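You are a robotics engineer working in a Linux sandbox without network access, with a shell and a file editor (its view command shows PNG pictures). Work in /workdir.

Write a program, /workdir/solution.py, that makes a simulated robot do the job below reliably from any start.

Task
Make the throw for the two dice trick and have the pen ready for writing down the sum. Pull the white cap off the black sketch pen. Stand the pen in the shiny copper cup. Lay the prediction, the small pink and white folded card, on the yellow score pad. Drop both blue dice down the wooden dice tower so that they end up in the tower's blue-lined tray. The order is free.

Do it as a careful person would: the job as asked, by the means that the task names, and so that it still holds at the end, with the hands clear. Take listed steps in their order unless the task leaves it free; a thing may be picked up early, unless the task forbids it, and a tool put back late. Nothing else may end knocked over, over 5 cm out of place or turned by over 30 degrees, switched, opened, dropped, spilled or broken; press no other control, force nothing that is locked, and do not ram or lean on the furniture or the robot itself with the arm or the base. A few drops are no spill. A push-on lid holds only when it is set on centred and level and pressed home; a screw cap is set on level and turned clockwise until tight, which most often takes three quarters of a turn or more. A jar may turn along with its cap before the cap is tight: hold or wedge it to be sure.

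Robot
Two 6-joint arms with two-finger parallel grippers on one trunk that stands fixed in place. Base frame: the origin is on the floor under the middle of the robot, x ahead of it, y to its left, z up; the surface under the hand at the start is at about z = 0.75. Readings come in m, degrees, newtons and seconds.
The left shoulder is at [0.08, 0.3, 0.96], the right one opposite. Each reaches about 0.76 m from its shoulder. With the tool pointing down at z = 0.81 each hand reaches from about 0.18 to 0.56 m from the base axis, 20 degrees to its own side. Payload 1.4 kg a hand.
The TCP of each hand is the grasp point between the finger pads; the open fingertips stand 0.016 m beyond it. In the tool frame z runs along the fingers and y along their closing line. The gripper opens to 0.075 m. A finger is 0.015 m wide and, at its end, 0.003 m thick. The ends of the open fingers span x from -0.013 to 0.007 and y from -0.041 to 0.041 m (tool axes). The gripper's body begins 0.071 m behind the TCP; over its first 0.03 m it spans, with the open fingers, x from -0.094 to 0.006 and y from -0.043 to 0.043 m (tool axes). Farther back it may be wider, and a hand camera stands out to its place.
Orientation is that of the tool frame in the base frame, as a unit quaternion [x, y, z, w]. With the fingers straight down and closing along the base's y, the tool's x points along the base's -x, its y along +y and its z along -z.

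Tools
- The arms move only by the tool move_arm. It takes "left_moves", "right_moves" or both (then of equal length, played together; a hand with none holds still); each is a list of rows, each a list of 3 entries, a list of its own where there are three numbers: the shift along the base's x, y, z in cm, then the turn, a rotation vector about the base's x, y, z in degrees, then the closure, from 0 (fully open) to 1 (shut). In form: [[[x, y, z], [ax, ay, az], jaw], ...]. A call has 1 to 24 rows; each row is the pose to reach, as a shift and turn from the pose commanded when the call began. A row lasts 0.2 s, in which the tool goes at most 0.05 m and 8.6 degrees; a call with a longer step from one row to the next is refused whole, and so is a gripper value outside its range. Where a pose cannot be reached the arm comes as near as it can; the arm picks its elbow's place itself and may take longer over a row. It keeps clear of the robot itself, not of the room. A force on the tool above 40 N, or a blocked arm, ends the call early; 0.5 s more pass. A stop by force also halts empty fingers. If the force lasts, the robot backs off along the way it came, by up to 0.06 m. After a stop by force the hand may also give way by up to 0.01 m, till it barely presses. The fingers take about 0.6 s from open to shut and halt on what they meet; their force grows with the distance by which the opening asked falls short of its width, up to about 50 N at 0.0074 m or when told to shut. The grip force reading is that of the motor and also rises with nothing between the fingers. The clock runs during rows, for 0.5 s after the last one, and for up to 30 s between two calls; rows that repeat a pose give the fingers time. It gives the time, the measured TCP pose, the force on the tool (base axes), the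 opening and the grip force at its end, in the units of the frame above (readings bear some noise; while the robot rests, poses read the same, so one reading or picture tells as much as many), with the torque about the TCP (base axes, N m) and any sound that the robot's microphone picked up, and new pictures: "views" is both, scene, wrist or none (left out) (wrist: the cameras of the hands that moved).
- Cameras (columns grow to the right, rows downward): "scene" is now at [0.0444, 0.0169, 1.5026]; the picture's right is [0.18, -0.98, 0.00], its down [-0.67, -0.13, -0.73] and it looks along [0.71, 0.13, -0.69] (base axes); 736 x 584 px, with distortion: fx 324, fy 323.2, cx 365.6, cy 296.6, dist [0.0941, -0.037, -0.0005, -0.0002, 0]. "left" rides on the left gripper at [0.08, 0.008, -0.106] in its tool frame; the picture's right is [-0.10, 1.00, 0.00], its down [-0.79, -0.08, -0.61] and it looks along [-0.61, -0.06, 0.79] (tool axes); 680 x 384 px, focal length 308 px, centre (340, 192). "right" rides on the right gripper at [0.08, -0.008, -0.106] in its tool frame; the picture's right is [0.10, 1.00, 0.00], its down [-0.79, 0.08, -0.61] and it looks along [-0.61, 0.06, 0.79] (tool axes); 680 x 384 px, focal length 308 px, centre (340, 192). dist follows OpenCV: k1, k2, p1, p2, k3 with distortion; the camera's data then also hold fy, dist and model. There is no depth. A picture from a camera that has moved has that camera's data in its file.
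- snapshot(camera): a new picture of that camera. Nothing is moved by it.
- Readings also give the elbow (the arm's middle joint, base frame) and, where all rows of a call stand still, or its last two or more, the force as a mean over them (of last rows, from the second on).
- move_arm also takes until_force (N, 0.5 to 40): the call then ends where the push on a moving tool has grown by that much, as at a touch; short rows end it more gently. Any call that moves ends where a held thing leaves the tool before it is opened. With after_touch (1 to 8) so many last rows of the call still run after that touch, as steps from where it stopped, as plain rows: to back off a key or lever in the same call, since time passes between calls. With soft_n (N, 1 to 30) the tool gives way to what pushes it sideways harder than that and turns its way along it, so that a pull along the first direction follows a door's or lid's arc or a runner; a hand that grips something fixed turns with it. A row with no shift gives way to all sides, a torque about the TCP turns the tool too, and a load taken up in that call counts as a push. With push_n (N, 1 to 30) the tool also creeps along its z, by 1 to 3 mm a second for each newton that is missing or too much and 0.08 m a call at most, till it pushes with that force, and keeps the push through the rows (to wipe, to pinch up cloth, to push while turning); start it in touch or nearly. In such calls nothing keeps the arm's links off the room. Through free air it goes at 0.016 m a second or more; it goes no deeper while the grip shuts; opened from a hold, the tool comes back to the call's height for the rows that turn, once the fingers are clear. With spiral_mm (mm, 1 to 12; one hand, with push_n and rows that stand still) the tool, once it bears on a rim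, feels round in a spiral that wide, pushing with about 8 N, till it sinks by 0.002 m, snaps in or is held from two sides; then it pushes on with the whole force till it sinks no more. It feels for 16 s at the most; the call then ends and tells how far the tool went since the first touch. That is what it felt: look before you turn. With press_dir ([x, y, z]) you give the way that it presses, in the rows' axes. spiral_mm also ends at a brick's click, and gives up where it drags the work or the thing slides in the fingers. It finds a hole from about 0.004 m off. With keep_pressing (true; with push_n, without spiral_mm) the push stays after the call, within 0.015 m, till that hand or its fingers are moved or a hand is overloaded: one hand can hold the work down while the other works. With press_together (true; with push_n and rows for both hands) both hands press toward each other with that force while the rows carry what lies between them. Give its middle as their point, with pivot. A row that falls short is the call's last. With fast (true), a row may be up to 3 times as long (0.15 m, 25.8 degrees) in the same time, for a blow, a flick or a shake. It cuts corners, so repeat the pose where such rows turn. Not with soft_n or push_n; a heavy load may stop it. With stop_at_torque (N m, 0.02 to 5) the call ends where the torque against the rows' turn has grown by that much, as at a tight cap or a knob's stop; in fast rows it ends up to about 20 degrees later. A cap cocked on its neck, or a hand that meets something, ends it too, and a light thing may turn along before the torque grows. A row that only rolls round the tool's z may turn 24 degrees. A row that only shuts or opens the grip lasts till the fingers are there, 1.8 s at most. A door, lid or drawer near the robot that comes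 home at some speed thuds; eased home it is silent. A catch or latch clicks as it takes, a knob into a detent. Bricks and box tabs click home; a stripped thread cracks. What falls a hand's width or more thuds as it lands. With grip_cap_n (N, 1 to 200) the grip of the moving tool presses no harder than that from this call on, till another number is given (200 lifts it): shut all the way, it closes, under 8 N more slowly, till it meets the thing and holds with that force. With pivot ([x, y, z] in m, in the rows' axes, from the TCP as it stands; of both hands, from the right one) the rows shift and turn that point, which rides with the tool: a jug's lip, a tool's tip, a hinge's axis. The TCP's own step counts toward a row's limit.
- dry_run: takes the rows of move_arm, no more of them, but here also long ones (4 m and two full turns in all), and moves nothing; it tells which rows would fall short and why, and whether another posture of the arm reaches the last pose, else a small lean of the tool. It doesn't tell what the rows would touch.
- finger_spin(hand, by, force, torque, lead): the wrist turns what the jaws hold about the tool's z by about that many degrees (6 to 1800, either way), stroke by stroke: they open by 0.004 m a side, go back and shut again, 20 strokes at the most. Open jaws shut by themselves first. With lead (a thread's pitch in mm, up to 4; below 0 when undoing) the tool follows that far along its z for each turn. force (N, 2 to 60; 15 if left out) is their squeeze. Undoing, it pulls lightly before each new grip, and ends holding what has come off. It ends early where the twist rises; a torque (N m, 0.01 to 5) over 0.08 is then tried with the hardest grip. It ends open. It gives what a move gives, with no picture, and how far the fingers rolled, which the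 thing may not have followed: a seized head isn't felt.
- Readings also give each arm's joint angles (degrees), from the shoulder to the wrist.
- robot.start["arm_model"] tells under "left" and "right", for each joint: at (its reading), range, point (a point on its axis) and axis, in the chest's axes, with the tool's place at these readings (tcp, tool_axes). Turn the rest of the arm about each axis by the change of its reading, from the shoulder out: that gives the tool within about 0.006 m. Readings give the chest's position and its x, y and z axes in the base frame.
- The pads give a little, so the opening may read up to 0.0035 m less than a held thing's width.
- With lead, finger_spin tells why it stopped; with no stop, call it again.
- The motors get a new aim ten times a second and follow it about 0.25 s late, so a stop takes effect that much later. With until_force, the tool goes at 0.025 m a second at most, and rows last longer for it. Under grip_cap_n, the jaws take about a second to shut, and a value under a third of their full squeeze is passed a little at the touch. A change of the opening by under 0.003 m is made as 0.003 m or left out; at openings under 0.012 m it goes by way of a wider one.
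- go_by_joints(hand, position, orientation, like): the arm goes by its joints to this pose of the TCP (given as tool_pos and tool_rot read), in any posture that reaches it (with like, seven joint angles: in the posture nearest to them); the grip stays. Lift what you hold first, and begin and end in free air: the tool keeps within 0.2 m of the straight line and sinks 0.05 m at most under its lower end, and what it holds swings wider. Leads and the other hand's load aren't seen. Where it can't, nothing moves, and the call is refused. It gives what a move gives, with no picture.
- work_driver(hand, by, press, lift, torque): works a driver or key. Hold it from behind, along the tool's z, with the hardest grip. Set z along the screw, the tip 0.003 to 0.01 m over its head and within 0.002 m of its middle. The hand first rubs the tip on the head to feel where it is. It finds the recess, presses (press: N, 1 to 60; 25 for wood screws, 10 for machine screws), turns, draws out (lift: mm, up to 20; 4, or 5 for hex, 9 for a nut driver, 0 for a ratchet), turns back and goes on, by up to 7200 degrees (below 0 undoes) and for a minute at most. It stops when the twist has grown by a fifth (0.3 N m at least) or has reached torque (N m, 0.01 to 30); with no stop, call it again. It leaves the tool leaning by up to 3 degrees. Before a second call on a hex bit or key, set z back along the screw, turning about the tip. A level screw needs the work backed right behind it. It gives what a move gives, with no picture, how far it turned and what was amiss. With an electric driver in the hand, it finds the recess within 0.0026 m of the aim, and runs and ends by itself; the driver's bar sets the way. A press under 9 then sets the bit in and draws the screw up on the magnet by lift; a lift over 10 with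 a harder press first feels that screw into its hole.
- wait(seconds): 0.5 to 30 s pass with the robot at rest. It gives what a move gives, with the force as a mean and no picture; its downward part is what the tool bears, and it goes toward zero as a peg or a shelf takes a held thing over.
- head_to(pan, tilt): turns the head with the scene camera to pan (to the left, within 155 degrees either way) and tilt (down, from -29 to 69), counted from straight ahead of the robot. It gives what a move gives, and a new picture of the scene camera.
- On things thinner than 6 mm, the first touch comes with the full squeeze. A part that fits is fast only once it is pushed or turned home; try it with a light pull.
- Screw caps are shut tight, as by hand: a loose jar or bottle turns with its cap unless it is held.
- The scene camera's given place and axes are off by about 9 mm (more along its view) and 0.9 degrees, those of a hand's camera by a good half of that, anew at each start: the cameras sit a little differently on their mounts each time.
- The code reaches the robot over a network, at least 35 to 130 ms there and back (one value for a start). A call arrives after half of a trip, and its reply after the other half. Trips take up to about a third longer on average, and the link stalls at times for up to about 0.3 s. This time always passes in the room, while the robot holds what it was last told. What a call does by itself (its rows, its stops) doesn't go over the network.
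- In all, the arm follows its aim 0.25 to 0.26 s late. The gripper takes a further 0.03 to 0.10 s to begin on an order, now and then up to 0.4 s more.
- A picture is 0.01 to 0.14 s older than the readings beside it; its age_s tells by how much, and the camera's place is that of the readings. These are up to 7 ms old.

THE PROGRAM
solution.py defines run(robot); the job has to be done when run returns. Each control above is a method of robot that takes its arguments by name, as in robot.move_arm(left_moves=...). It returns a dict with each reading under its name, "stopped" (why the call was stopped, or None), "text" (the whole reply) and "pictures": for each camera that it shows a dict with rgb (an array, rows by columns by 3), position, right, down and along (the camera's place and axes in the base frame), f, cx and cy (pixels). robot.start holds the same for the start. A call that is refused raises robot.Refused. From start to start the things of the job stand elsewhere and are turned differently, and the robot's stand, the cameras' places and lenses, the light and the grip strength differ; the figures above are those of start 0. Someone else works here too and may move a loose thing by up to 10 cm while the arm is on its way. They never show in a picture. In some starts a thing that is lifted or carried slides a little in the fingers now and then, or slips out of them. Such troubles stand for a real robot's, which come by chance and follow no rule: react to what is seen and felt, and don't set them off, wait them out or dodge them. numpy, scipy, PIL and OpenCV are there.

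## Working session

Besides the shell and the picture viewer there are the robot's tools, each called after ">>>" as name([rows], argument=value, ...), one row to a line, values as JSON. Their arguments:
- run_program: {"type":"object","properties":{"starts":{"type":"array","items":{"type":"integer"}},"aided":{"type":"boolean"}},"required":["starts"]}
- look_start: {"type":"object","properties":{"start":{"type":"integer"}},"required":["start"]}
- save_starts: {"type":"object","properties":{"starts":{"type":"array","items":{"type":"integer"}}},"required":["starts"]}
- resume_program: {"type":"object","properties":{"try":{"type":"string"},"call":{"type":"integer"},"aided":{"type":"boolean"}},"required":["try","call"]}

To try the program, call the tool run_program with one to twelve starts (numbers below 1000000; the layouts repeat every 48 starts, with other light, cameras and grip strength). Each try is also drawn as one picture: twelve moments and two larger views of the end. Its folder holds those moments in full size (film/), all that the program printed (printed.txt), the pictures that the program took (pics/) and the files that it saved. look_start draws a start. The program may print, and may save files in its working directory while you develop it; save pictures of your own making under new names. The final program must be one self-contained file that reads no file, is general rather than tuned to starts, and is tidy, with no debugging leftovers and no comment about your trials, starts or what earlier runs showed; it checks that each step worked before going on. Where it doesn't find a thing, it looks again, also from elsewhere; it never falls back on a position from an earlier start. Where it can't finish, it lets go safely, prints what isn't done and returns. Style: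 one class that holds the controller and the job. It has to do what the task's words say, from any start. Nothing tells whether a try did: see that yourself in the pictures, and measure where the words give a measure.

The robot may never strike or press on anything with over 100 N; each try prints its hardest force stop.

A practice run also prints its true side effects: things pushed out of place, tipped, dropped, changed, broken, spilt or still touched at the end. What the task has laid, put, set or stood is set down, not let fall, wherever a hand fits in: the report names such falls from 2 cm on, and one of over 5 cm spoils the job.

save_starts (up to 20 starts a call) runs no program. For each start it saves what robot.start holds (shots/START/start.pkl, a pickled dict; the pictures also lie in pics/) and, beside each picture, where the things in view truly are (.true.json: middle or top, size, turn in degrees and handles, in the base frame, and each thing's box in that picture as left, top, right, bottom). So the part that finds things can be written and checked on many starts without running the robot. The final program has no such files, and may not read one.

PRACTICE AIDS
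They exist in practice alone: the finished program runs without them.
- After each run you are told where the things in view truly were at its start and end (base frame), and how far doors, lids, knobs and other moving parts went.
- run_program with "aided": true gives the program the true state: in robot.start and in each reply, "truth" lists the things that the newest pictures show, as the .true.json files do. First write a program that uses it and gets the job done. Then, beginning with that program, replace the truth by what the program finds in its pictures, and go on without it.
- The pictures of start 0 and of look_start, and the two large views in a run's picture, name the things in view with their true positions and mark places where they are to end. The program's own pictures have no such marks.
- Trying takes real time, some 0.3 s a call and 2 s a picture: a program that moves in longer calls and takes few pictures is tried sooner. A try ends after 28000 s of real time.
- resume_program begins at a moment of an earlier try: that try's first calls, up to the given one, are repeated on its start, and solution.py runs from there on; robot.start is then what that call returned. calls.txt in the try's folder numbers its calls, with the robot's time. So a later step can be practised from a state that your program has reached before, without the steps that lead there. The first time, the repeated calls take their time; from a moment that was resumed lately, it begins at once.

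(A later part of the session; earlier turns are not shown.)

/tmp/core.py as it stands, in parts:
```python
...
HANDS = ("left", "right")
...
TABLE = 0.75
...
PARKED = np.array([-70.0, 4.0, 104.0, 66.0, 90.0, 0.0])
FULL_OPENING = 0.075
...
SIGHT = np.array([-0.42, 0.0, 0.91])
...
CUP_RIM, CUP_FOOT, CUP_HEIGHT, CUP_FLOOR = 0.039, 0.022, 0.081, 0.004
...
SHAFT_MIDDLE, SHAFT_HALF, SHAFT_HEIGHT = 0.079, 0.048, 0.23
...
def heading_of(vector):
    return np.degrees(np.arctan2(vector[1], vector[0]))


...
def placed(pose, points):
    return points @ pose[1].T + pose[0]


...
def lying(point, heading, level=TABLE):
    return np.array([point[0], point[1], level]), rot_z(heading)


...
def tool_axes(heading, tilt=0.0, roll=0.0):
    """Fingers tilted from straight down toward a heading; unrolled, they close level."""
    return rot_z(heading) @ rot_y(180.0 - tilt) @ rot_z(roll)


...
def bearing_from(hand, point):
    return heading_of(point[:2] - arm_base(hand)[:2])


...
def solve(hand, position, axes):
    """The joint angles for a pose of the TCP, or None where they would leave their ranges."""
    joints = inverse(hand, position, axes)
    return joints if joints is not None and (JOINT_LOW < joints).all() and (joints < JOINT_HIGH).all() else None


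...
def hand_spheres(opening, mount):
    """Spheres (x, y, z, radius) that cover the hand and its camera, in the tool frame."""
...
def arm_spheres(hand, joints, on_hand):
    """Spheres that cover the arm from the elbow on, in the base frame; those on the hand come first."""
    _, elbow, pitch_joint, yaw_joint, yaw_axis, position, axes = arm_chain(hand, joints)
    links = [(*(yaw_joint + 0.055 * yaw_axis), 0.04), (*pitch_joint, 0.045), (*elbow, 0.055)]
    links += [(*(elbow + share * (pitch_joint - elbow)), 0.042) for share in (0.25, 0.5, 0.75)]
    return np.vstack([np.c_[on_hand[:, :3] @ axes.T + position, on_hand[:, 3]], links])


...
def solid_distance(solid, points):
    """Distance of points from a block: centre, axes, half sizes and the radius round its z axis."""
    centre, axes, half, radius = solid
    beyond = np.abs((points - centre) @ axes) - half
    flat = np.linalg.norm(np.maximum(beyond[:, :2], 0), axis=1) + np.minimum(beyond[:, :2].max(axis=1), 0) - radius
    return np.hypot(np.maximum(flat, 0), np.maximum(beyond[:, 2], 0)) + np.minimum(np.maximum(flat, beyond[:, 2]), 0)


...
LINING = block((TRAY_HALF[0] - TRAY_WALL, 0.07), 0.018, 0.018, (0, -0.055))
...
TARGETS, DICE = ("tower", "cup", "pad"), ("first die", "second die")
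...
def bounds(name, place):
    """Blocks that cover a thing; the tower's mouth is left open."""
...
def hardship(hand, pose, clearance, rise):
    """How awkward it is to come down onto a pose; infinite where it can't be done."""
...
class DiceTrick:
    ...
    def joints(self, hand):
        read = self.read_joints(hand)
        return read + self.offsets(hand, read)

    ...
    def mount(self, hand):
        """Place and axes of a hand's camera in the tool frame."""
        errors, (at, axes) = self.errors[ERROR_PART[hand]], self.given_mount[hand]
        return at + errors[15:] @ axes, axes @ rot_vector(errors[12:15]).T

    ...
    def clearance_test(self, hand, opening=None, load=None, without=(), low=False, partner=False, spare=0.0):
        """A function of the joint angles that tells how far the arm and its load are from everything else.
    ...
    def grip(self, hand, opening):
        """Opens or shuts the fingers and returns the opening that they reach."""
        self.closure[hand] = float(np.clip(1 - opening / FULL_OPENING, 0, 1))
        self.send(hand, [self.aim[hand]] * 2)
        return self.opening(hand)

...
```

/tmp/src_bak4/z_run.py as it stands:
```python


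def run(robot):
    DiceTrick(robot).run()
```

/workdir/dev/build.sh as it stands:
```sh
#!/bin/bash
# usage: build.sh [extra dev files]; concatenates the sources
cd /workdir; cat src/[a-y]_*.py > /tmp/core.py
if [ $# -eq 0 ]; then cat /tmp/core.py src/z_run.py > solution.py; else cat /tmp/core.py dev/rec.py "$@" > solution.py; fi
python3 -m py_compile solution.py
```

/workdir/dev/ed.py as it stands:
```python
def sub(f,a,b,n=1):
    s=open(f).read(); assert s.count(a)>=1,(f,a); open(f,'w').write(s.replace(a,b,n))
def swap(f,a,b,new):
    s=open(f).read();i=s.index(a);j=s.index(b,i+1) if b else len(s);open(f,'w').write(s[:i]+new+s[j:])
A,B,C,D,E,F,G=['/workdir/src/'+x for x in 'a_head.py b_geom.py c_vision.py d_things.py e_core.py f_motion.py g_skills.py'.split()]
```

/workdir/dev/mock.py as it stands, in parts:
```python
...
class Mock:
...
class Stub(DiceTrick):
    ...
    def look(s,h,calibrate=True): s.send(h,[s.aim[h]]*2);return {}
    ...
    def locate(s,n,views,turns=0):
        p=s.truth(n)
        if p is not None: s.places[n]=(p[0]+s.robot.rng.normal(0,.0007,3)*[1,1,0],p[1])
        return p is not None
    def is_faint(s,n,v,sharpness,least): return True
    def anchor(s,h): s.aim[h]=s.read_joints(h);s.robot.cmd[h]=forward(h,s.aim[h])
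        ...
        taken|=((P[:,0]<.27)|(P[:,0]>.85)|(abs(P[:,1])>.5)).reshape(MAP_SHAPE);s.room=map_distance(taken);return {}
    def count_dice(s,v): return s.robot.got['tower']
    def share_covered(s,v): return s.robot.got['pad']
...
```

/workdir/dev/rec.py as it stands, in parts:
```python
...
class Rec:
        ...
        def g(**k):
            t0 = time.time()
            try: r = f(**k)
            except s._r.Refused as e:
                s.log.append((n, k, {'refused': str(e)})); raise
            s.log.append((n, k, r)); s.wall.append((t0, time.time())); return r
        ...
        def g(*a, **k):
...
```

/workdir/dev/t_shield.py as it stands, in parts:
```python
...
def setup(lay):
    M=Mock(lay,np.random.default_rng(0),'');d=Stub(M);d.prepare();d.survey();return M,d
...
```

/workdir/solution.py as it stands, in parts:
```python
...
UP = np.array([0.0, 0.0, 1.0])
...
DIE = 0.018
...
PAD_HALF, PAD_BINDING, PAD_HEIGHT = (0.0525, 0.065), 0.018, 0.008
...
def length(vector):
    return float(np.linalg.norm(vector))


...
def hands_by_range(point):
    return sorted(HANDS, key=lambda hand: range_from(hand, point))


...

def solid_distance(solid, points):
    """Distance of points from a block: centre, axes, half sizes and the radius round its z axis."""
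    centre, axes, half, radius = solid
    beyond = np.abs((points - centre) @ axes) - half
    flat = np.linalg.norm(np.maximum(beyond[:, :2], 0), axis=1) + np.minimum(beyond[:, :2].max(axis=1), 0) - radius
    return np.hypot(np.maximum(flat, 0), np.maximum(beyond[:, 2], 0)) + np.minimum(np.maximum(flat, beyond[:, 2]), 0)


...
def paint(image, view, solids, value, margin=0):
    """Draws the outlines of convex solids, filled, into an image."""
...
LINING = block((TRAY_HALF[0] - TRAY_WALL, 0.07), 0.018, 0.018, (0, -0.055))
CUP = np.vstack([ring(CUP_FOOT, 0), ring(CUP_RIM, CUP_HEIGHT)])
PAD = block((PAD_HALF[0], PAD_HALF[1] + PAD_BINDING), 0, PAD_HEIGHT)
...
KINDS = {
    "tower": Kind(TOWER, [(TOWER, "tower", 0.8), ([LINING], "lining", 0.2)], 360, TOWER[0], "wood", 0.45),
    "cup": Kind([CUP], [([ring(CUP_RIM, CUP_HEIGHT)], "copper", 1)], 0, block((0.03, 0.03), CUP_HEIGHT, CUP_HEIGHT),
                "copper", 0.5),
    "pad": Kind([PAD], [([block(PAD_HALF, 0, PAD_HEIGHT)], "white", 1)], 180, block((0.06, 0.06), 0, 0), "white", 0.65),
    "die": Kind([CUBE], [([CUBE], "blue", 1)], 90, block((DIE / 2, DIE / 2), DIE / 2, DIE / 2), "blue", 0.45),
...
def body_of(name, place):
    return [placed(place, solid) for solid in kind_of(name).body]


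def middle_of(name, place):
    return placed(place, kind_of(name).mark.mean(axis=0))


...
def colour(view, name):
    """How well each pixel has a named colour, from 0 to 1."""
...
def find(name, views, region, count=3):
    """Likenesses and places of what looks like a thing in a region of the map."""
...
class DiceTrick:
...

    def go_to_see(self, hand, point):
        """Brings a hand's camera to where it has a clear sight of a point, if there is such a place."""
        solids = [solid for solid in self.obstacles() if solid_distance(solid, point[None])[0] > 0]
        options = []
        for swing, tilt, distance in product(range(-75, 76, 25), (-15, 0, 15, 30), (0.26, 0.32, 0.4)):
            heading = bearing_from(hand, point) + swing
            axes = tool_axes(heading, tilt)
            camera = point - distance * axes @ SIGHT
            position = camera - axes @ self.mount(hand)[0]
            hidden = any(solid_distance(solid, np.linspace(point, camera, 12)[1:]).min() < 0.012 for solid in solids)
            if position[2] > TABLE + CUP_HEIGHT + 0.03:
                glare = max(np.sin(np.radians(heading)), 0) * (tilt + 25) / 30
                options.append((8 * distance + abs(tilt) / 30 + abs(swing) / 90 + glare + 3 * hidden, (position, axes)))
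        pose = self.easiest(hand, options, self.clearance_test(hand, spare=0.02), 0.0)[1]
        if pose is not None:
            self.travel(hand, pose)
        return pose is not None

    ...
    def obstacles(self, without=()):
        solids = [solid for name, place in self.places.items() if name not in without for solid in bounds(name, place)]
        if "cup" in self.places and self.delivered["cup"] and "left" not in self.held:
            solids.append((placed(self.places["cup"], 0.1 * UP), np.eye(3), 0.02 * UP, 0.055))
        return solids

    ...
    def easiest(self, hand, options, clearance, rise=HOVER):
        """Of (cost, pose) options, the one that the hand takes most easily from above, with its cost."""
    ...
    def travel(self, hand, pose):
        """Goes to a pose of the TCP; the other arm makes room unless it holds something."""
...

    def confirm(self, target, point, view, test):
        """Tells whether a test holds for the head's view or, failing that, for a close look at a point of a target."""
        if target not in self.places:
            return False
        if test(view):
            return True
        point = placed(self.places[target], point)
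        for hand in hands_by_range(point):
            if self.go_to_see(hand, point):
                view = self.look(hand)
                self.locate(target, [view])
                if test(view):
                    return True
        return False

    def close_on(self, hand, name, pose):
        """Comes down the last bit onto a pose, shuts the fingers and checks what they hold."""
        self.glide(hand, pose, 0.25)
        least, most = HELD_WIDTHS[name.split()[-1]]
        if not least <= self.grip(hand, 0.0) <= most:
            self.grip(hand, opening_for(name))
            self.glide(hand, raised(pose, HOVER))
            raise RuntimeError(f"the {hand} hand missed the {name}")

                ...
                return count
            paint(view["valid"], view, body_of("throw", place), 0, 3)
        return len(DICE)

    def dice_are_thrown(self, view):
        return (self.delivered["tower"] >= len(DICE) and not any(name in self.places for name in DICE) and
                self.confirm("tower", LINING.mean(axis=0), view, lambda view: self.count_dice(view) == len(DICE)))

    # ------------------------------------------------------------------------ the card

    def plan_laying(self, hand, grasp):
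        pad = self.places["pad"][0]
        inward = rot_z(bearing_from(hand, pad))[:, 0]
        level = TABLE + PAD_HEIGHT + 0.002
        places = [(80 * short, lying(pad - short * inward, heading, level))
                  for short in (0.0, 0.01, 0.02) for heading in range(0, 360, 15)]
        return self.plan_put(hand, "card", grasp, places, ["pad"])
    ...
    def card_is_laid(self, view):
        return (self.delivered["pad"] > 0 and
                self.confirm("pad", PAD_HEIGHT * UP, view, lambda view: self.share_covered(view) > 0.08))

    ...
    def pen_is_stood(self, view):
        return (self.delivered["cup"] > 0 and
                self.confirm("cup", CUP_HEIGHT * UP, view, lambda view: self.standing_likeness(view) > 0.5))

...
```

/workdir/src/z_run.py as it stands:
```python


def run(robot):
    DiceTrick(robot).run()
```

```bash
cd /workdir/dev && sed -n 1,30p t_shield.py && cat > t_see.py <<'EOF'
import sys
A3=sys.argv[1:];sys.argv=['x','[]','l'];sys.path.insert(0,'/workdir/dev');exec(open('/workdir/dev/t_shield.py').read().split("if __name__=='__main__':\n  rng")[0])
G=np.array([(x,y,0.024) for x in np.linspace(-.038,.038,5) for y in np.linspace(-.118,.015,7)])
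def vis(T,cam):
    sh=bounds('tower',T);P=placed(T,G)
    sol=[(placed(T,np.array([0,SHAFT_MIDDLE,.115])),T[1],np.array([SHAFT_HALF,SHAFT_HALF,.115]),0.)]
    L=np.linspace(P,np.tile(cam,(len(P),1)),40)[1:]
    ok=solid_distance(sol[0],L.reshape(-1,3)).reshape(39,-1).min(0)>0.003
    d=cam-P;return ok&(d[:,2]/np.linalg.norm(d,axis=1)>0.42)
for lay in eval(A3[0]):
    M,d=setup(8)
    d.places['tower']=T=lying(np.array(lay[:2])/1e3,lay[2])
    for n in DICE: d.places.pop(n)
    pt=placed(T,LINING.mean(0));out=[f'{lay} head {vis(T,np.array([.05,0,1.5])).mean():.2f}']
    for h in HANDS:
        cl=d.clearance_test(h,0.03,spare=.02)
        for nm,sp in (('old',product(range(-75,76,25),(-15,0,15,30),(.26,.32,.4),(0,))),('new',product(range(-75,76,25),(-15,0,15,30,42),(.26,.32,.4,.5),(0,))),('roll',product(range(-75,76,25),(-15,0,15,30,42),(.26,.32,.4,.5),(0,45,-45,90,-90)))):
            O=[]
            for sw,ti,di,ro in sp:
                ax=tool_axes(bearing_from(h,pt)+sw,ti,ro);cam=pt-di*ax@SIGHT;pos=cam-ax@d.mount(h)[0]
                if pos[2]>TABLE+CUP_HEIGHT+.03 and solve(h,pos,ax) is not None: O.append((-vis(T,cam).mean()+di/10,(sw,ti,di,ro),pos,ax,cam))
            b=next((o for o in sorted(O,key=first) if np.isfinite(hardship(h,o[2:4],cl,0))),None)
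            out.append(f'{h[0]}{nm} '+(f'{vis(T,b[4]).mean():.2f} {b[1]}' if b else '-'))
    print(' | '.join(out),flush=True)
EOF
python3 t_see.py "[(712,-231,103),(712,-231,90),(712,-231,70),(700,-330,80),(700,-330,50),(620,-380,60),(620,-380,90),(600,-300,70),(650,-250,100),(680,-350,30)]"
```

```text
import sys,os,pickle
ARG=sys.argv[1:];sys.argv=['x','0','0']; exec(open('/workdir/dev/mock.py').read().split("if __name__=='__main__':\n  mode")[0])
import dsim3
from scipy.spatial import ConvexHull
PAR=[(.72,.45),(.8,.1)]
if not os.path.exists('/tmp/ex2.pkl'):
    D=[]
    for e,mu in PAR:
        ex=dsim3.exits(2500,e,mu);end,TR=dsim3.run(ex,e,mu,trace=True);out=~np.isnan(end[0][:,0]);T={}
        for i,p in TR:
            for a,b in zip(i[out[i]],p[out[i]]):
                if abs(b[0])<.066 and b[1]>-.145: T.setdefault(a,[]).append(b)
        D.append((ex,[np.array(t) for t in T.values()],end))
    pickle.dump(D,open('/tmp/ex2.pkl','wb'))
D=pickle.load(open('/tmp/ex2.pkl','rb'))
TRJ=[t for d in D for t in d[1][:150]];PT=np.vstack(TRJ);ID=np.repeat(np.arange(len(TRJ)),[len(t) for t in TRJ]);k=PT[:,2]>.024;PT,ID=PT[k],ID[k]
def solids(opening):
    tip=[(6,0,15.5),(6,3,15.5),(-4,0,15),(-4,3,15)];waist=[(6,0,-10),(6,7,-10),(-22,0,-10),(-22,5,-10)];root=[(4,0,-70),(4,16,-70),(-85,0,-70),(-85,16,-70)]
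    S=[(np.array(p)/1e3+[0,opening/2,0])*[1,s,1] for s in(1,-1) for p in(tip+waist,waist+root)]
    return S+[box((-.094,-.043,-.101),(.006,.043,-.071)),np.vstack([ring(.03,-.1),ring(.03,-.19)])+[-.044,0,0]]
SD={}
def sdf(opening):
    if opening not in SD:
        lo=np.array([-.13,-.09,-.22]);cell=.002;P=np.stack(np.meshgrid(*[np.arange(a,b,cell) for a,b in zip(lo,(.04,.09,.05))],indexing='ij'),-1).astype(np.float32)
        G=np.full(P.shape[:3],9,np.float32);GR=np.zeros(P.shape,np.float32)
        for s in solids(opening):
            eq=ConvexHull(s).equations.astype(np.float32);eq=np.unique(eq.round(5),axis=0);g=np.full(G.shape,-9,np.float32);gr=np.zeros_like(GR)
            for q in eq: d=P@q[:3]+q[3]-.001;m=d>g;g[m]=d[m];gr[m]=q[:3]
            m=g<G;G[m]=g[m];GR[m]=gr[m]
        SD[opening]=G,GR,lo,cell
(712, -231, 103) head 0.49 | lold - | lnew 0.06 (-25, 42, 0.5, 0) | lroll 0.94 (0, 42, 0.5, 45) | rold 0.51 (-25, 30, 0.4, 0) | rnew 0.51 (-25, 30, 0.4, 0) | rroll 0.80 (-25, 42, 0.5, 45)
(712, -231, 90) head 0.26 | lold - | lnew 0.06 (0, 42, 0.5, 0) | lroll 0.83 (0, 42, 0.5, 45) | rold - | rnew 0.46 (25, 30, 0.5, 0) | rroll 0.83 (0, 30, 0.5, -90)
(712, -231, 70) head 0.00 | lold - | lnew 0.00 (0, 42, 0.5, 0) | lroll 0.57 (0, 42, 0.5, 45) | rold 0.80 (25, 30, 0.4, 0) | rnew 0.83 (25, 30, 0.5, 0) | rroll 1.00 (0, 30, 0.4, -90)
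(700, -330, 80) head 0.20 | lold - | lnew 0.03 (0, 42, 0.5, 0) | lroll 0.03 (0, 42, 0.5, 0) | rold - | rnew 0.51 (25, 30, 0.5, 0) | rroll 0.86 (25, 30, 0.4, -45)
(700, -330, 50) head 0.14 | lold - | lnew 0.00 (0, 42, 0.5, 0) | lroll 0.00 (0, 42, 0.5, 0) | rold 0.91 (25, 30, 0.4, 0) | rnew 0.91 (25, 30, 0.4, 0) | rroll 1.00 (25, 30, 0.32, -45)
(620, -380, 60) head 0.00 | lold - | lnew 0.00 (0, 42, 0.5, 0) | lroll 0.00 (0, 42, 0.5, 0) | rold 1.00 (50, 30, 0.32, 0) | rnew 1.00 (50, 30, 0.32, 0) | rroll 1.00 (50, 30, 0.32, 0)
(620, -380, 90) head 0.51 | lold - | lnew 0.06 (0, 42, 0.5, 0) | lroll 0.94 (0, 42, 0.5, 45) | rold 0.74 (50, 30, 0.4, 0) | rnew 0.74 (50, 30, 0.4, 0) | rroll 0.86 (-50, 42, 0.32, 45)
(600, -300, 70) head 0.00 | lold - | lnew 0.06 (-25, 42, 0.5, 0) | lroll 0.91 (0, 42, 0.5, 90) | rold 1.00 (50, 30, 0.32, 0) | rnew 1.00 (50, 30, 0.32, 0) | rroll 1.00 (50, 30, 0.32, 0)
(650, -250, 100) head 0.51 | lold - | lnew 0.11 (0, 42, 0.4, 0) | lroll 1.00 (0, 42, 0.5, 90) | rold 0.46 (-25, 30, 0.4, 0) | rnew 0.46 (-25, 30, 0.4, 0) | rroll 0.83 (50, 42, 0.32, -45)
(680, -350, 30) head 0.43 | lold - | lnew 0.00 (0, 42, 0.5, 0) | lroll 0.00 (0, 42, 0.5, 0) | rold 1.00 (25, 30, 0.32, 0) | rnew 1.00 (25, 30, 0.32, 0) | rroll 1.00 (0, 42, 0.32, -90)
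```

```bash
cd /workdir && rm -rf /tmp/src_bak5 && cp -r src /tmp/src_bak5 && cat > /tmp/e1.py <<'EOF'
exec(open('/workdir/dev/ed.py').read())
import glob
def where(t): return [f for f in glob.glob('/workdir/src/*.py') if t in open(f).read()][0]
f=where('def go_to_see')
swap(f,'    def go_to_see','    def is_faint','''    def go_to_see(self, hand, *points):
        """Brings a hand's camera to where it has the clearest sight of some points, if there is such a place."""
        middle, options = np.mean(points, axis=0), []
        solids = [solid for solid in self.obstacles() if solid_distance(solid, middle[None])[0] > 0]
        for swing, tilt, roll, distance in product(range(-75, 76, 25), (-15, 0, 15, 30, 42), range(-90, 91, 45),
                                                   (0.26, 0.32, 0.4, 0.5)):
            heading = bearing_from(hand, middle) + swing
            axes = tool_axes(heading, tilt, roll)
            camera = middle - distance * axes @ SIGHT
            position = camera - axes @ self.mount(hand)[0]
            if position[2] > TABLE + CUP_HEIGHT + 0.03 and solve(hand, position, axes) is not None:
                glare = max(np.sin(np.radians(heading)), 0) * (tilt + 25) / 30
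                cost = 8 * distance + abs(tilt) / 30 + abs(swing) / 90 + glare + 2 * (roll != 0)
                options.append((cost + 10 * share_hidden(points, camera, solids), (position, axes)))
        pose = self.easiest(hand, options, self.clearance_test(hand, spare=0.02), 0.0)[1]
        if pose is not None:
            self.travel(hand, pose)
        return pose is not None

''')
f=where('def solid_distance')
s=open(f).read().rstrip('\n')
print(s[-400:])
open(f,'w').write(s+'''


def share_hidden(points, camera, solids):
    """The share of some points that solids hide, or nearly hide, from a camera."""
    lines = np.linspace(points, [camera], 16)[1:].reshape(-1, 3)
    gaps = np.reshape([solid_distance(solid, lines) for solid in solids], (-1, len(points)))
    return (gaps < 0.01).any(axis=0).mean()


''')
f=where('def confirm')
swap(f,'    def confirm','    def close_on','''    def confirm(self, target, points, view, test):
        """Tells whether a test holds for the head's view or, failing that, for a close look at points of a target."""
        if target not in self.places:
            return False
        if test(view):
            return True
        points = placed(self.places[target], np.array(points))
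        for hand in hands_by_range(points.mean(axis=0)):
            if self.go_to_see(hand, *points):
                view = self.look(hand)
                self.locate(target, [view])
                if test(view):
                    return True
        return False

''')
f=where('def count_dice')
swap(f,'    def count_dice','    # ------------------------------------------------------------------------ the card','''    def dice_in_tray(self, view):
        """The points at which a view shows dice in the tray."""
        up_to_ramp = np.vstack([LINING, LINING + [0.0, 0.02, 0.0]])
        tray = paint(np.zeros_like(view["valid"]), view, [placed(self.places["tower"], up_to_ramp)], 1, 6)
        view, points = {**view, "valid": view["valid"] * tray * (colour(view, "blue") > 0.5)}, []
        for _ in DICE:
            quality, place = max(find("throw", [view], self.work_area, 2), key=first, default=(0, None))
            if quality < KINDS["throw"].least:
                break
            points.append(place[0])
            paint(view["valid"], view, body_of("throw", place), 0, 3)
        return points

    def dice_are_thrown(self, view):
        """The shaft may hide part of the tray, so a die also counts that lies well away from one seen before."""
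        seen = []

        def shows_both(view):
            points = self.dice_in_tray(view)
            seen.extend(points)
            return len(points) == len(DICE) or any(length(one - other) > 2 * DIE for one in points for other in seen)

        return (self.delivered["tower"] >= len(DICE) and not any(name in self.places for name in DICE) and
                self.confirm("tower", TRAY_SPOTS, view, shows_both))

''')
sub(f,'self.confirm("pad", PAD_HEIGHT * UP,','self.confirm("pad", [PAD_HEIGHT * UP],')
sub(f,'self.confirm("cup", CUP_HEIGHT * UP,','self.confirm("cup", [CUP_HEIGHT * UP],')
f=where('CUP = np.vstack')
sub(f,'CUP = np.vstack','TRAY_SPOTS = list(product((-0.035, 0.0, 0.035), (-0.115, -0.075, -0.035, 0.005), [0.018]))\nCUP = np.vstack')
EOF
python3 /tmp/e1.py && sed -i 's/    def count_dice(s,v): return s.robot.got\[.tower.\]/    def dice_in_tray(s,v): return [UP*0.01*i for i in range(min(2,s.robot.got["tower"]))]/' dev/mock.py && grep -n "dice_in_tray" dev/*.py && dev/build.sh && awk 'length>120' solution.py; grep -n -B3 -A12 "def share_hidden" solution.py; diff -r /tmp/src_bak5 src | grep -c '^[<>]'
```

```text
from a block: centre, axes, half sizes and the radius round its z axis."""
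    centre, axes, half, radius = solid
    beyond = np.abs((points - centre) @ axes) - half
    flat = np.linalg.norm(np.maximum(beyond[:, :2], 0), axis=1) + np.minimum(beyond[:, :2].max(axis=1), 0) - radius
    return np.hypot(np.maximum(flat, 0), np.maximum(beyond[:, 2], 0)) + np.minimum(np.maximum(flat, beyond[:, 2]), 0)
dev/mock.py:93:    def dice_in_tray(s,v): return [UP*0.01*i for i in range(min(2,s.robot.got["tower"]))]
279-    return np.hypot(np.maximum(flat, 0), np.maximum(beyond[:, 2], 0)) + np.minimum(np.maximum(flat, beyond[:, 2]), 0)
280-
281-
282:def share_hidden(points, camera, solids):
283-    """The share of some points that solids hide, or nearly hide, from a camera."""
284-    lines = np.linspace(points, [camera], 16)[1:].reshape(-1, 3)
285-    gaps = np.reshape([solid_distance(solid, lines) for solid in solids], (-1, len(points)))
286-    return (gaps < 0.01).any(axis=0).mean()
287-
288-
289-
290-
291-# ---------------------------------------------------------------------------- pictures
292-
293-def ramp(values, low, high):
294-    return np.clip((values - low) / (high - low), 0, 1)
70
```

```bash
cd /workdir && python3 - <<'EOF'
import re,glob
for f in glob.glob('/workdir/src/*.py'):
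    s=open(f).read(); o=open(f.replace('/workdir/src','/tmp/src_bak5')).read()
    if 'def share_hidden' in s:
        print(repr(o[-30:]),repr(s[-30:])); open(f,'w').write(s.rstrip('\n')+o[len(o.rstrip('\n')):])
EOF
dev/build.sh; grep -n -A10 "def share_hidden" solution.py; cd dev; cat > t_see2.py <<'EOF'
import sys
A3=sys.argv[1:];sys.argv=['x','[]','l'];sys.path.insert(0,'/workdir/dev');exec(open('/workdir/dev/t_see.py').read().split("for lay in")[0].replace("A3=sys.argv[1:];",""))
def pick(d,h,*pts):
    got=[];d.travel=lambda h,p:got.append(p);t=time.time()
    if not d.go_to_see(h,*pts): return None,'-'
    p=got[0];cam=placed(p,d.mount(h)[0]);ax=p[1]
    return cam,f"d{length(cam-np.mean(pts,0)):.2f} t{np.degrees(np.arccos(-ax[2,2])):.0f} r{solve(h,*p)[5]:.0f} {time.time()-t:.1f}s"
for lay in [(712,-231,103),(712,-231,90),(712,-231,70),(700,-330,80),(700,-330,50),(620,-380,60),(620,-380,90),(600,-300,70),(650,-250,100),(680,-350,30)]:
    M,d=setup(8)
    d.places['tower']=T=lying(np.array(lay[:2])/1e3,lay[2])
    for n in DICE: d.places.pop(n)
    V=vis(T,np.array([.05,0,1.5]));out=[f'{lay} head {V.mean():.2f}']
    for h in HANDS:
        cam,t=pick(d,h,*placed(T,np.array(TRAY_SPOTS)))
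        if cam is not None: V=V|vis(T,cam);t+=f' {vis(T,cam).mean():.2f}'
        out.append(t)
    print(' | '.join(out),f'all {V.mean():.2f}',flush=True)
for lay in range(20):
    M,d=setup(lay);print(lay,*[pick(d,hands_by_range(p)[0],p)[1]+' |' for n in (*DICE,'pen','card') for p in [middle_of(n,d.places[n])]],flush=True)
EOF
python3 t_see2.py
```

```text
'ximum(flat, beyond[:, 2]), 0)\n' ' < 0.01).any(axis=0).mean()\n\n\n'
282:def share_hidden(points, camera, solids):
283-    """The share of some points that solids hide, or nearly hide, from a camera."""
284-    lines = np.linspace(points, [camera], 16)[1:].reshape(-1, 3)
285-    gaps = np.reshape([solid_distance(solid, lines) for solid in solids], (-1, len(points)))
286-    return (gaps < 0.01).any(axis=0).mean()
287-
288-
289-# ---------------------------------------------------------------------------- pictures
290-
291-def ramp(values, low, high):
292-    return np.clip((values - low) / (high - low), 0, 1)
(712, -231, 103) head 0.49 | d0.50 t42 r-35 0.1s 0.06 | d0.40 t42 r81 0.1s 0.74 all 0.80
(712, -231, 90) head 0.26 | d0.50 t42 r-50 0.1s 0.83 | d0.40 t42 r-81 0.1s 0.74 all 0.91
(712, -231, 70) head 0.00 | d0.50 t42 r-50 0.1s 0.57 | d0.40 t30 r-94 0.1s 1.00 all 1.00
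(700, -330, 80) head 0.20 | d0.50 t42 r1 0.1s 0.03 | d0.40 t42 r-82 0.2s 0.74 all 0.86
(700, -330, 50) head 0.14 | d0.50 t42 r1 0.1s 0.00 | d0.40 t30 r-95 0.4s 1.00 all 1.00
(620, -380, 60) head 0.00 | d0.50 t42 r1 0.1s 0.00 | d0.32 t42 r-66 0.2s 0.14 all 0.14
(620, -380, 90) head 0.51 | d0.50 t42 r1 0.1s 0.06 | d0.32 t42 r66 0.2s 0.14 all 0.60
(600, -300, 70) head 0.00 | d0.50 t42 r-36 0.1s 0.06 | d0.32 t42 r-67 0.2s 0.14 all 0.20
(650, -250, 100) head 0.51 | d0.50 t42 r-36 0.1s 0.06 | d0.40 t42 r75 0.2s 0.11 all 0.57
(680, -350, 30) head 0.43 | d0.50 t42 r1 0.1s 0.00 | d0.32 t42 r-30 0.2s 0.11 all 0.46
0 d0.26 t15 r1 0.2s | d0.32 t30 r1 0.1s | d0.26 t0 r1 0.2s | d0.26 t15 r1 0.2s |
1 d0.26 t0 r25 0.2s | d0.32 t30 r31 0.3s | d0.26 t0 r1 0.2s | d0.26 t0 r1 0.2s |
2 d0.26 t15 r29 0.3s | d0.32 t30 r32 0.2s | d0.26 t0 r1 0.2s | d0.26 t0 r1 0.2s |
3 d0.26 t0 r25 0.2s | d0.26 t15 r1 0.2s | d0.26 t0 r1 0.2s | d0.26 t0 r1 0.2s |
4 d0.26 t15 r28 0.2s | d0.26 t15 r1 0.2s | d0.26 t0 r1 0.3s | d0.26 t0 r-48 0.2s |
5 d0.26 t15 r29 0.2s | d0.32 t30 r31 0.1s | d0.26 t0 r1 0.2s | d0.26 t15 r1 0.2s |
6 d0.26 t0 r25 0.2s | d0.26 t15 r1 0.2s | d0.26 t0 r1 0.2s | d0.26 t0 r1 0.2s |
7 d0.26 t0 r1 0.2s | d0.32 t30 r1 0.1s | d0.26 t0 r1 0.2s | d0.26 t0 r1 0.2s |
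8 d0.26 t15 r28 0.2s | d0.32 t15 r1 0.2s | d0.26 t0 r1 0.2s | d0.26 t0 r1 0.2s |
9 d0.26 t0 r1 0.2s | d0.26 t15 r1 0.2s | d0.26 t0 r1 0.2s | d0.26 t0 r1 0.2s |
10 d0.26 t0 r25 0.2s | d0.32 t30 r1 0.1s | d0.26 t0 r1 0.2s | d0.26 t0 r1 0.3s |
11 d0.26 t0 r25 0.3s | d0.26 t15 r28 0.2s | d0.26 t0 r1 0.2s | d0.26 t0 r1 0.2s |
12 d0.26 t0 r1 0.3s | d0.32 t42 r33 0.2s | d0.26 t0 r1 0.3s | d0.26 t0 r1 0.3s |
13 d0.32 t15 r1 0.1s | d0.32 t42 r30 0.1s | d0.26 t0 r1 0.3s | d0.26 t15 r1 0.2s |
14 d0.26 t15 r1 0.3s | d0.26 t15 r28 0.4s | d0.26 t0 r1 0.5s | d0.26 t0 r1 0.2s |
15 d0.26 t0 r1 0.2s | d0.26 t15 r1 0.2s | d0.26 t0 r1 0.3s | d0.26 t0 r1 0.3s |
16 d0.26 t15 r1 0.2s | d0.32 t42 r30 0.1s | d0.26 t0 r1 0.2s | d0.26 t15 r-27 0.2s |
17 d0.26 t0 r25 0.2s | d0.32 t30 r31 0.1s | d0.26 t0 r1 0.2s | d0.26 t0 r1 0.2s |
18 d0.26 t15 r1 0.2s | d0.32 t42 r30 0.1s | d0.26 t0 r1 0.2s | d0.26 t15 r1 0.2s |
19 d0.26 t0 r1 0.2s | d0.26 t15 r1 0.2s | d0.26 t0 r1 0.3s | d0.26 t0 r1 0.2s |
```

```bash
cd /workdir && cat > /tmp/e2.py <<'EOF'
exec(open('/workdir/dev/ed.py').read())
import glob
def where(t): return [f for f in glob.glob('/workdir/src/*.py') if t in open(f).read()][0]
f=where('def go_to_see')
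sub(f,'''            if position[2] > TABLE + CUP_HEIGHT + 0.03 and solve(hand, position, axes) is not None:
''','''            is_high = position[2] > TABLE + CUP_HEIGHT + 0.03 and camera[2] - middle[2] > 0.45 * distance
            if is_high and solve(hand, position, axes) is not None:
''')
EOF
python3 /tmp/e2.py; dev/build.sh; cd dev; python3 t_see2.py | head -14
```

```text
(712, -231, 103) head 0.49 | d0.50 t42 r-50 0.1s 0.94 | d0.40 t42 r81 0.3s 0.74 all 0.94
(712, -231, 90) head 0.26 | d0.50 t42 r-50 0.2s 0.83 | d0.40 t42 r-81 0.2s 0.74 all 0.91
(712, -231, 70) head 0.00 | d0.50 t42 r-50 0.1s 0.57 | d0.40 t30 r-94 0.1s 1.00 all 1.00
(700, -330, 80) head 0.20 | - | d0.40 t42 r-82 0.1s 0.74 all 0.83
(700, -330, 50) head 0.14 | - | d0.40 t30 r-95 0.1s 1.00 all 1.00
(620, -380, 60) head 0.00 | - | d0.40 t30 r-70 0.2s 1.00 all 1.00
(620, -380, 90) head 0.51 | d0.50 t42 r-50 0.1s 0.94 | d0.32 t42 r111 0.2s 0.86 all 1.00
(600, -300, 70) head 0.00 | d0.50 t42 r-97 0.1s 0.91 | d0.40 t30 r-71 0.2s 1.00 all 1.00
(650, -250, 100) head 0.51 | d0.40 t42 r-47 0.1s 0.94 | d0.40 t30 r82 0.2s 0.83 all 1.00
(680, -350, 30) head 0.43 | - | d0.40 t30 r-34 0.2s 1.00 all 1.00
0 d0.26 t15 r1 0.2s | d0.32 t30 r1 0.1s | d0.26 t0 r1 0.2s | d0.26 t15 r1 0.2s |
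1 d0.26 t0 r25 0.2s | d0.32 t30 r31 0.1s | d0.26 t0 r1 0.2s | d0.26 t0 r1 0.2s |
2 d0.26 t15 r29 0.2s | d0.32 t30 r32 0.1s | d0.26 t0 r1 0.2s | d0.26 t0 r1 0.2s |
3 d0.26 t0 r25 0.3s | d0.26 t15 r1 0.2s | d0.26 t0 r1 0.2s | d0.26 t0 r1 0.2s |Traceback (most recent call last):
  File "/workdir/dev/t_see2.py", line 19, in <module>
    M,d=setup(lay);print(lay,*[pick(d,hands_by_range(p)[0],p)[1]+' |' for n in (*DICE,'pen','card') for p in [middle_of(n,d.places[n])]],flush=True)
                   ~~~~~^^^^^^^^^^^^^^^^^^^^^^^^^^^^^^^^^^^^^^^^^^^^^^^^^^^^^^^^^^^^^^^^^^^^^^^^^^^^^^^^^^^^^^^^^^^^^^^^^^^^^^^^^^^^^^^^^^^^^^^^^^^^
BrokenPipeError: [Errno 32] Broken pipe
Exception ignored on flushing sys.stdout:
BrokenPipeError: [Errno 32] Broken pipe
```

```bash
cd /workdir && cat > /tmp/e3.py <<'EOF'
exec(open('/workdir/dev/ed.py').read())
import glob
def where(t): return [f for f in glob.glob('/workdir/src/*.py') if t in open(f).read()][0]
f=where('def confirm')
sub(f,'''        for hand in hands_by_range(points.mean(axis=0)):
            if self.go_to_see(hand, *points):
''','''        for hand in hands_by_range(points.mean(axis=0)):
            self.grip(hand, FULL_OPENING)
            if self.go_to_see(hand, *points):
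''')
EOF
python3 /tmp/e3.py; dev/build.sh; cd dev; (python3 mock.py 0 20 msq > /tmp/m1.txt 2>&1 &  python3 mock.py 20 40 msq > /tmp/m2.txt 2>&1; wait); cat /tmp/m1.txt /tmp/m2.txt; python3 - <<'EOF'
import json,glob
for s in range(35):
    for f in glob.glob(f'/workdir/shots/{s}/**/*scene*.true.json',recursive=True)[:1]:
        d=json.load(open(f)); d=d if isinstance(d,list) else d.get('things',d)
        for t in d:
            if isinstance(t,dict) and 'tower' in t.get('name',''): print(s,{k:v for k,v in t.items() if k in('middle','turn','turned','turn_deg','yaw')} or t)
EOF
```

```text
Still running in the background as job /tmp/bash_jobs.1000/f05d5cbcbda5 (pid 14449).
```

```bash
cat /tmp/bash_jobs.1000/f05d5cbcbda5/std*
```

```text
12 ok 338s {'tower#2': 1} {'the right arm was stopped: left the tool': 1, 'the second die has been moved': 1, 'the first die has been moved': 1} fall a die 0.28 moved a die [ 0.41 -0.2 ] moved a die [ 0.33 -0.25] moved b die [ 0.69 -0.07]
32 ok 393s {'tower#2': 1} {'the first die has been moved': 1, 'the card has been moved': 1, 'the card has slipped out of the left hand': 1, 'the card is nowhere to be seen': 2} moved a die [ 0.55 -0.11] moved card [0.46 0.4 ]
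36 FAIL 723s  {'the right arm was stopped: left the tool': 1, 'no hand reaches the second die': 7, 'no hand can take the pen': 8} fall a die 0.20 moved a die [ 0.67 -0.14] moved cup [0.59 0.24] moved cup [0.6  0.34]
0 {'yaw': -105.0}
1 {'yaw': 23.0}
2 {'yaw': 26.0}
3 {'yaw': -133.0}
4 {'yaw': -38.0}
5 {'yaw': -107.0}
6 {'yaw': 19.0}
7 {'yaw': -69.0}
8 {'yaw': -179.0}
9 {'yaw': -136.0}
10 {'yaw': -128.0}
11 {'yaw': 133.0}
12 {'yaw': -60.0}
13 {'yaw': -155.0}
14 {'yaw': -177.0}
15 {'yaw': -9.0}
16 {'yaw': -178.0}
17 {'yaw': -30.0}
18 {'yaw': -78.0}
19 {'yaw': -174.0}
```

```bash
cd /workdir/dev; timeout 550 python3 mock.py 36 37 msv > /tmp/m36.txt 2>&1; wc /tmp/m36.txt; grep -v "glide\|follow\|drive\|send\|grip\|look" /tmp/m36.txt | cut -c1-220 | head -90
```

```text
 1199 13025 84517 /tmp/m36.txt
 > survey  #3
  locate tower [] -> True [561, -244, 750]h-178 #2 0.0s
  locate cup [] -> True [537, 303, 750]h-3 #2 0.0s
  locate pad [] -> True [674, 137, 750]h-178 #2 0.0s
  locate first die [] -> True [528, 69, 750]h-163 #2 0.0s
  locate second die [] -> True [684, -16, 750]h100 #2 0.0s
  locate pen [] -> True [400, 80, 750]h95 #2 0.0s
  locate card [] -> True [526, 384, 750]h64 #2 0.0s
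 > throw_die  #3
  > need tower #3
  > inspect first die #3
   travel left [469, 90, 877]h-26t15 ->  err [-0.0, 0.0, -0.0] F 0 #3 0.2s
   locate tower [{},{}] -> True [562, -244, 750]h-178 q=1.00 #4 0.0s
   locate cup [{},{}] -> True [536, 302, 750]h-3 q=1.00 #4 0.0s
   locate pad [{},{}] -> True [673, 137, 750]h-178 q=1.00 #4 0.0s
   locate second die [{},{}] -> True [685, -14, 750]h100 q=1.00 #4 0.0s
   locate pen [{},{}] -> True [401, 80, 750]h95 q=1.00 #4 0.0s
   locate card [{},{}] -> True [526, 385, 750]h64 q=1.00 #4 0.0s
   locate first die [{},{}]  -> True [528, 69, 750]h-163 q=1.00 #4 0.0s
  plan_drop left -> [inf,None]  #4 0.1s
  plan_guard right -> [1.93,[592, -113, 817]h-74t75]  #4 0.4s
  plan_drop right -> [1.89,[559, -333, 974]h-3t40]  #4 0.3s
  plan_guard left -> [1.93,[611, -161, 817]h-132t75]  #4 0.4s
  plan_pick first die [528, 69, 750]h-163 [100]  [right] -> [right,[6, 0, 18]h-180t42]  #4 0.0s
  > pick_up first die [100] right [6, 0, 18]h-180t42 #5
   travel right [522, 67, 818]h17t42 ->  err [-0.0, -0.0, -0.0] F 0 #8 0.9s
   locate tower [{},{}] -> True [561, -245, 750]h-178 q=1.00 #9 0.0s
   locate cup [{},{}] -> True [537, 303, 750]h-3 q=1.00 #9 0.0s
   locate pad [{},{}] -> True [673, 138, 750]h-178 q=1.00 #9 0.0s
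   locate second die [{},{}] -> True [684, -15, 750]h100 q=1.00 #9 0.0s
   locate pen [{},{}] -> True [400, 82, 750]h95 q=1.00 #9 0.0s
   locate card [{},{}] -> True [527, 384, 750]h64 q=1.00 #9 0.0s
   locate first die [{},{}] -> True [528, 68, 750]h-163 q=1.00 #9 0.0s
   locate tower [{},{}] -> True [562, -245, 750]h-178 q=1.00 #12 0.0s
   locate cup [{},{}] -> True [538, 303, 750]h-3 q=1.00 #12 0.0s
   locate pad [{},{}] -> True [673, 137, 750]h-178 q=1.00 #12 0.0s
   locate second die [{},{}] -> True [685, -16, 750]h100 q=1.00 #12 0.0s
   locate pen [{},{}] -> True [401, 80, 750]h95 q=1.00 #12 0.0s
   locate card [{},{}] -> True [527, 385, 750]h64 q=1.00 #12 0.0s
   locate first die [{},{}] -> True [528, 67, 750]h-163 q=1.00 #12 0.0s
   > close_on right first die [522, 67, 768]h17t42 #13
  > drop_die right #16
   > bring_to right tower  #16
    plan_drop right -> [1.886,[559, -333, 974]h-3t40]  #15 0.3s
TROUBLE the right arm was stopped: left the tool #16
 > clear_up  #17
 > survey  #19
  locate tower [] -> True [563, -245, 750]h-178 #19 0.0s
  locate cup [] -> True [537, 303, 750]h-3 #19 0.0s
  locate pad [] -> True [674, 136, 750]h-178 #19 0.0s
  locate first die [] -> True [684, -16, 750]h100 #19 0.0s
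  locate second die [] -> True [666, -137, 750]h178 #19 0.0s
  locate pen [] -> True [400, 81, 750]h95 #19 0.0s
  locate card [] -> True [527, 384, 750]h64 #19 0.0s
 > throw_die  #20
  > need tower #20
  > inspect second die #20
   travel right [531, -104, 893]h-10t30 ->  err [-0.0, -0.0, -0.0] F 0 #21 0.2s
   locate tower [{},{}] -> True [562, -245, 750]h-178 q=1.00 #22 0.0s
   locate cup [{},{}] -> True [537, 302, 750]h-3 q=1.00 #22 0.0s
   locate pad [{},{}] -> True [674, 137, 750]h-178 q=1.00 #22 0.0s
   locate first die [{},{}] -> True [685, -14, 750]h100 q=1.00 #22 0.0s
   locate pen [{},{}] -> True [401, 80, 750]h95 q=1.00 #22 0.0s
   locate card [{},{}] -> True [526, 385, 750]h64 q=1.00 #22 0.0s
   locate second die [{},{}]  -> True [664, -137, 750]h178 q=1.00 #22 0.0s
  plan_drop left -> [inf,None]  #22 0.1s
  plan_guard right -> [2.069,[593, -114, 812]h-74t75]  #22 0.4s
  plan_drop right -> [1.91,[560, -333, 974]h-3t40]  #22 0.2s
  plan_guard left -> [2.005,[571, -206, 817]h48t75]  #22 0.4s
  plan_pick second die [664, -137, 750]h178 [100]  [right] ->   #22 0.0s
  > shift second die [100]   #23
   plan_pick second die [400, 0, 750]h0 [100]  [right] -> [right,[0, -2, 19]h90t15]  #22 0.1s
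   plan_pick second die [400, 0, 750]h30 [100]  [right] -> [right,[0, -2, 19]h90t15]  #22 0.1s
   plan_pick second die [400, 0, 750]h60 [100]  [right] -> [right,[-2, 0, 19]h0t15]  #22 0.1s
   plan_pick second die [400, 0, 750]h90 [100]  [right] -> [right,[0, 2, 19]h-90t15]  #22 0.1s
   plan_pick second die [400, 0, 750]h120 [100]  [right] -> [right,[0, 2, 19]h-90t15]  #22 0.1s
   plan_pick second die [400, 0, 750]h150 [100]  [right] -> [right,[2, 0, 19]h-180t15]  #22 0.1s
   plan_pick second die [400, 0, 750]h180 [100]  [right] -> [right,[2, 0, 19]h-180t15]  #22 0.1s
   plan_pick second die [400, 0, 750]h-150 [100]  [right] -> [right,[-1, 0, 18]h-180t0]  #22 0.1s
   plan_pick second die [400, 0, 750]h-120 [100]  [right] -> [right,[0, -2, 19]h90t15]  #22 0.1s
   plan_pick second die [400, 0, 750]h-90 [100]  [right] -> [right,[-1, 0, 18]h-180t0]  #22 0.1s
   plan_pick second die [400, 0, 750]h-60 [100]  [right] -> [right,[1, 0, 18]h0t0]  #22 0.1s
   plan_pick second die [400, 0, 750]h-30 [100]  [right] -> [right,[-2, 0, 19]h0t15]  #22 0.1s
   plan_pick second die [664, -137, 750]h178 [100]  ->   #22 0.0s
  plan_pick second die [664, -137, 750]h178 [100]  [left,right] ->   #22 0.0s
  > shift second die [100]   #23
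   plan_pick second die [400, 0, 750]h0 [100]  [left,right] -> [right,[0, -2, 19]h90t15]  #22 0.2s
   plan_pick second die [400, 0, 750]h30 [100]  [left,right] -> [right,[-4, 0, 18]h0t30]  #22 0.3s
   plan_pick second die [400, 0, 750]h60 [100]  [left,right] -> [right,[-4, 0, 18]h0t30]  #22 0.3s
   plan_pick second die [400, 0, 750]h90 [100]  [left,right] -> [right,[0, -1, 18]h-90t0]  #22 0.3s
```

```bash
cd /workdir/dev; cat > /tmp/t12.py <<'EOF'
import sys
sys.argv=['x','0','0']; exec(open('/workdir/dev/mock.py').read().split("if __name__=='__main__':\n  mode")[0])
for lay in range(20):
    M=Mock(lay,np.random.default_rng(0),'');d=Stub(M);T=M.P['tower'];h='right'
    W=[d.joints(h),solve(h,np.array([0.27,-0.3,0.93]),tool_axes(0)),PARKED];g=[]
    for a,b in zip(W,W[1:]):
        for q in np.linspace(a,b,30):
            sp=arm_spheres(h,q,hand_spheres(.075,d.mount(h)));g.append(min((solid_distance(so,sp[:,:3])-sp[:,3]).min() for so in bounds('tower',T)))
    S=pickle.load(open(f'/workdir/shots/{lay}/start.pkl','rb'))
    print(lay,T[0].round(3),round(heading_of(T[1][:,0])),'gap0 %.3f min %.3f at %d'%(g[0],min(g),np.argmin(g)),S['right_tool_pos'])
EOF
python3 /tmp/t12.py
```

```text
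0 [ 0.635 -0.199  0.75 ] -105 gap0 0.127 min 0.127 at 0 [0.3982, -0.2996, 0.8843]
1 [ 0.677 -0.336  0.75 ] 23 gap0 0.088 min 0.088 at 0 [0.3998, -0.2992, 0.884]
2 [ 0.617 -0.331  0.75 ] 26 gap0 0.027 min 0.027 at 0 [0.3981, -0.2996, 0.8844]
3 [ 0.546 -0.247  0.75 ] -133 gap0 0.042 min 0.042 at 0 [0.397, -0.2995, 0.884]
4 [ 0.566 -0.239  0.75 ] -38 gap0 0.080 min 0.080 at 0 [0.3985, -0.2999, 0.8843]
5 [ 0.601 -0.247  0.75 ] -107 gap0 0.099 min 0.099 at 0 [0.3937, -0.301, 0.8843]
6 [ 0.602 -0.287  0.75 ] 19 gap0 0.044 min 0.044 at 0 [0.3982, -0.2993, 0.8843]
7 [ 0.61  -0.076  0.75 ] -69 gap0 0.154 min 0.154 at 0 [0.3963, -0.2991, 0.884]
8 [ 0.672 -0.285  0.75 ] -179 gap0 0.107 min 0.107 at 0 [0.3977, -0.3023, 0.8843]
9 [ 0.503 -0.29   0.75 ] -136 gap0 -0.002 min -0.002 at 0 [0.3035, -0.3001, 0.8844]
10 [ 0.513 -0.266  0.75 ] -128 gap0 0.016 min 0.016 at 0 [0.3971, -0.2975, 0.8847]
11 [ 0.543 -0.385  0.75 ] 133 gap0 0.010 min 0.010 at 0 [0.3975, -0.3024, 0.8857]
12 [ 0.467 -0.302  0.75 ] -60 gap0 -0.008 min -0.012 at 1 [0.3049, -0.3001, 0.8841]
13 [ 0.615 -0.374  0.75 ] -155 gap0 0.114 min 0.114 at 0 [0.3979, -0.3018, 0.8845]
14 [ 0.635 -0.225  0.75 ] -177 gap0 0.079 min 0.079 at 0 [0.3976, -0.3032, 0.8841]
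15 [ 0.629 -0.072  0.75 ] -9 gap0 0.176 min 0.176 at 0 [0.3981, -0.2995, 0.8846]
16 [ 0.562 -0.244  0.75 ] -178 gap0 0.022 min 0.022 at 0 [0.3972, -0.2975, 0.8842]
17 [ 0.543 -0.335  0.75 ] -30 gap0 0.026 min 0.026 at 0 [0.3983, -0.3001, 0.8844]
18 [ 0.609 -0.184  0.75 ] -78 gap0 0.117 min 0.117 at 0 [0.3937, -0.3002, 0.8841]
19 [ 0.537 -0.219  0.75 ] -174 gap0 0.002 min 0.002 at 0 [0.306, -0.3001, 0.8845]
```

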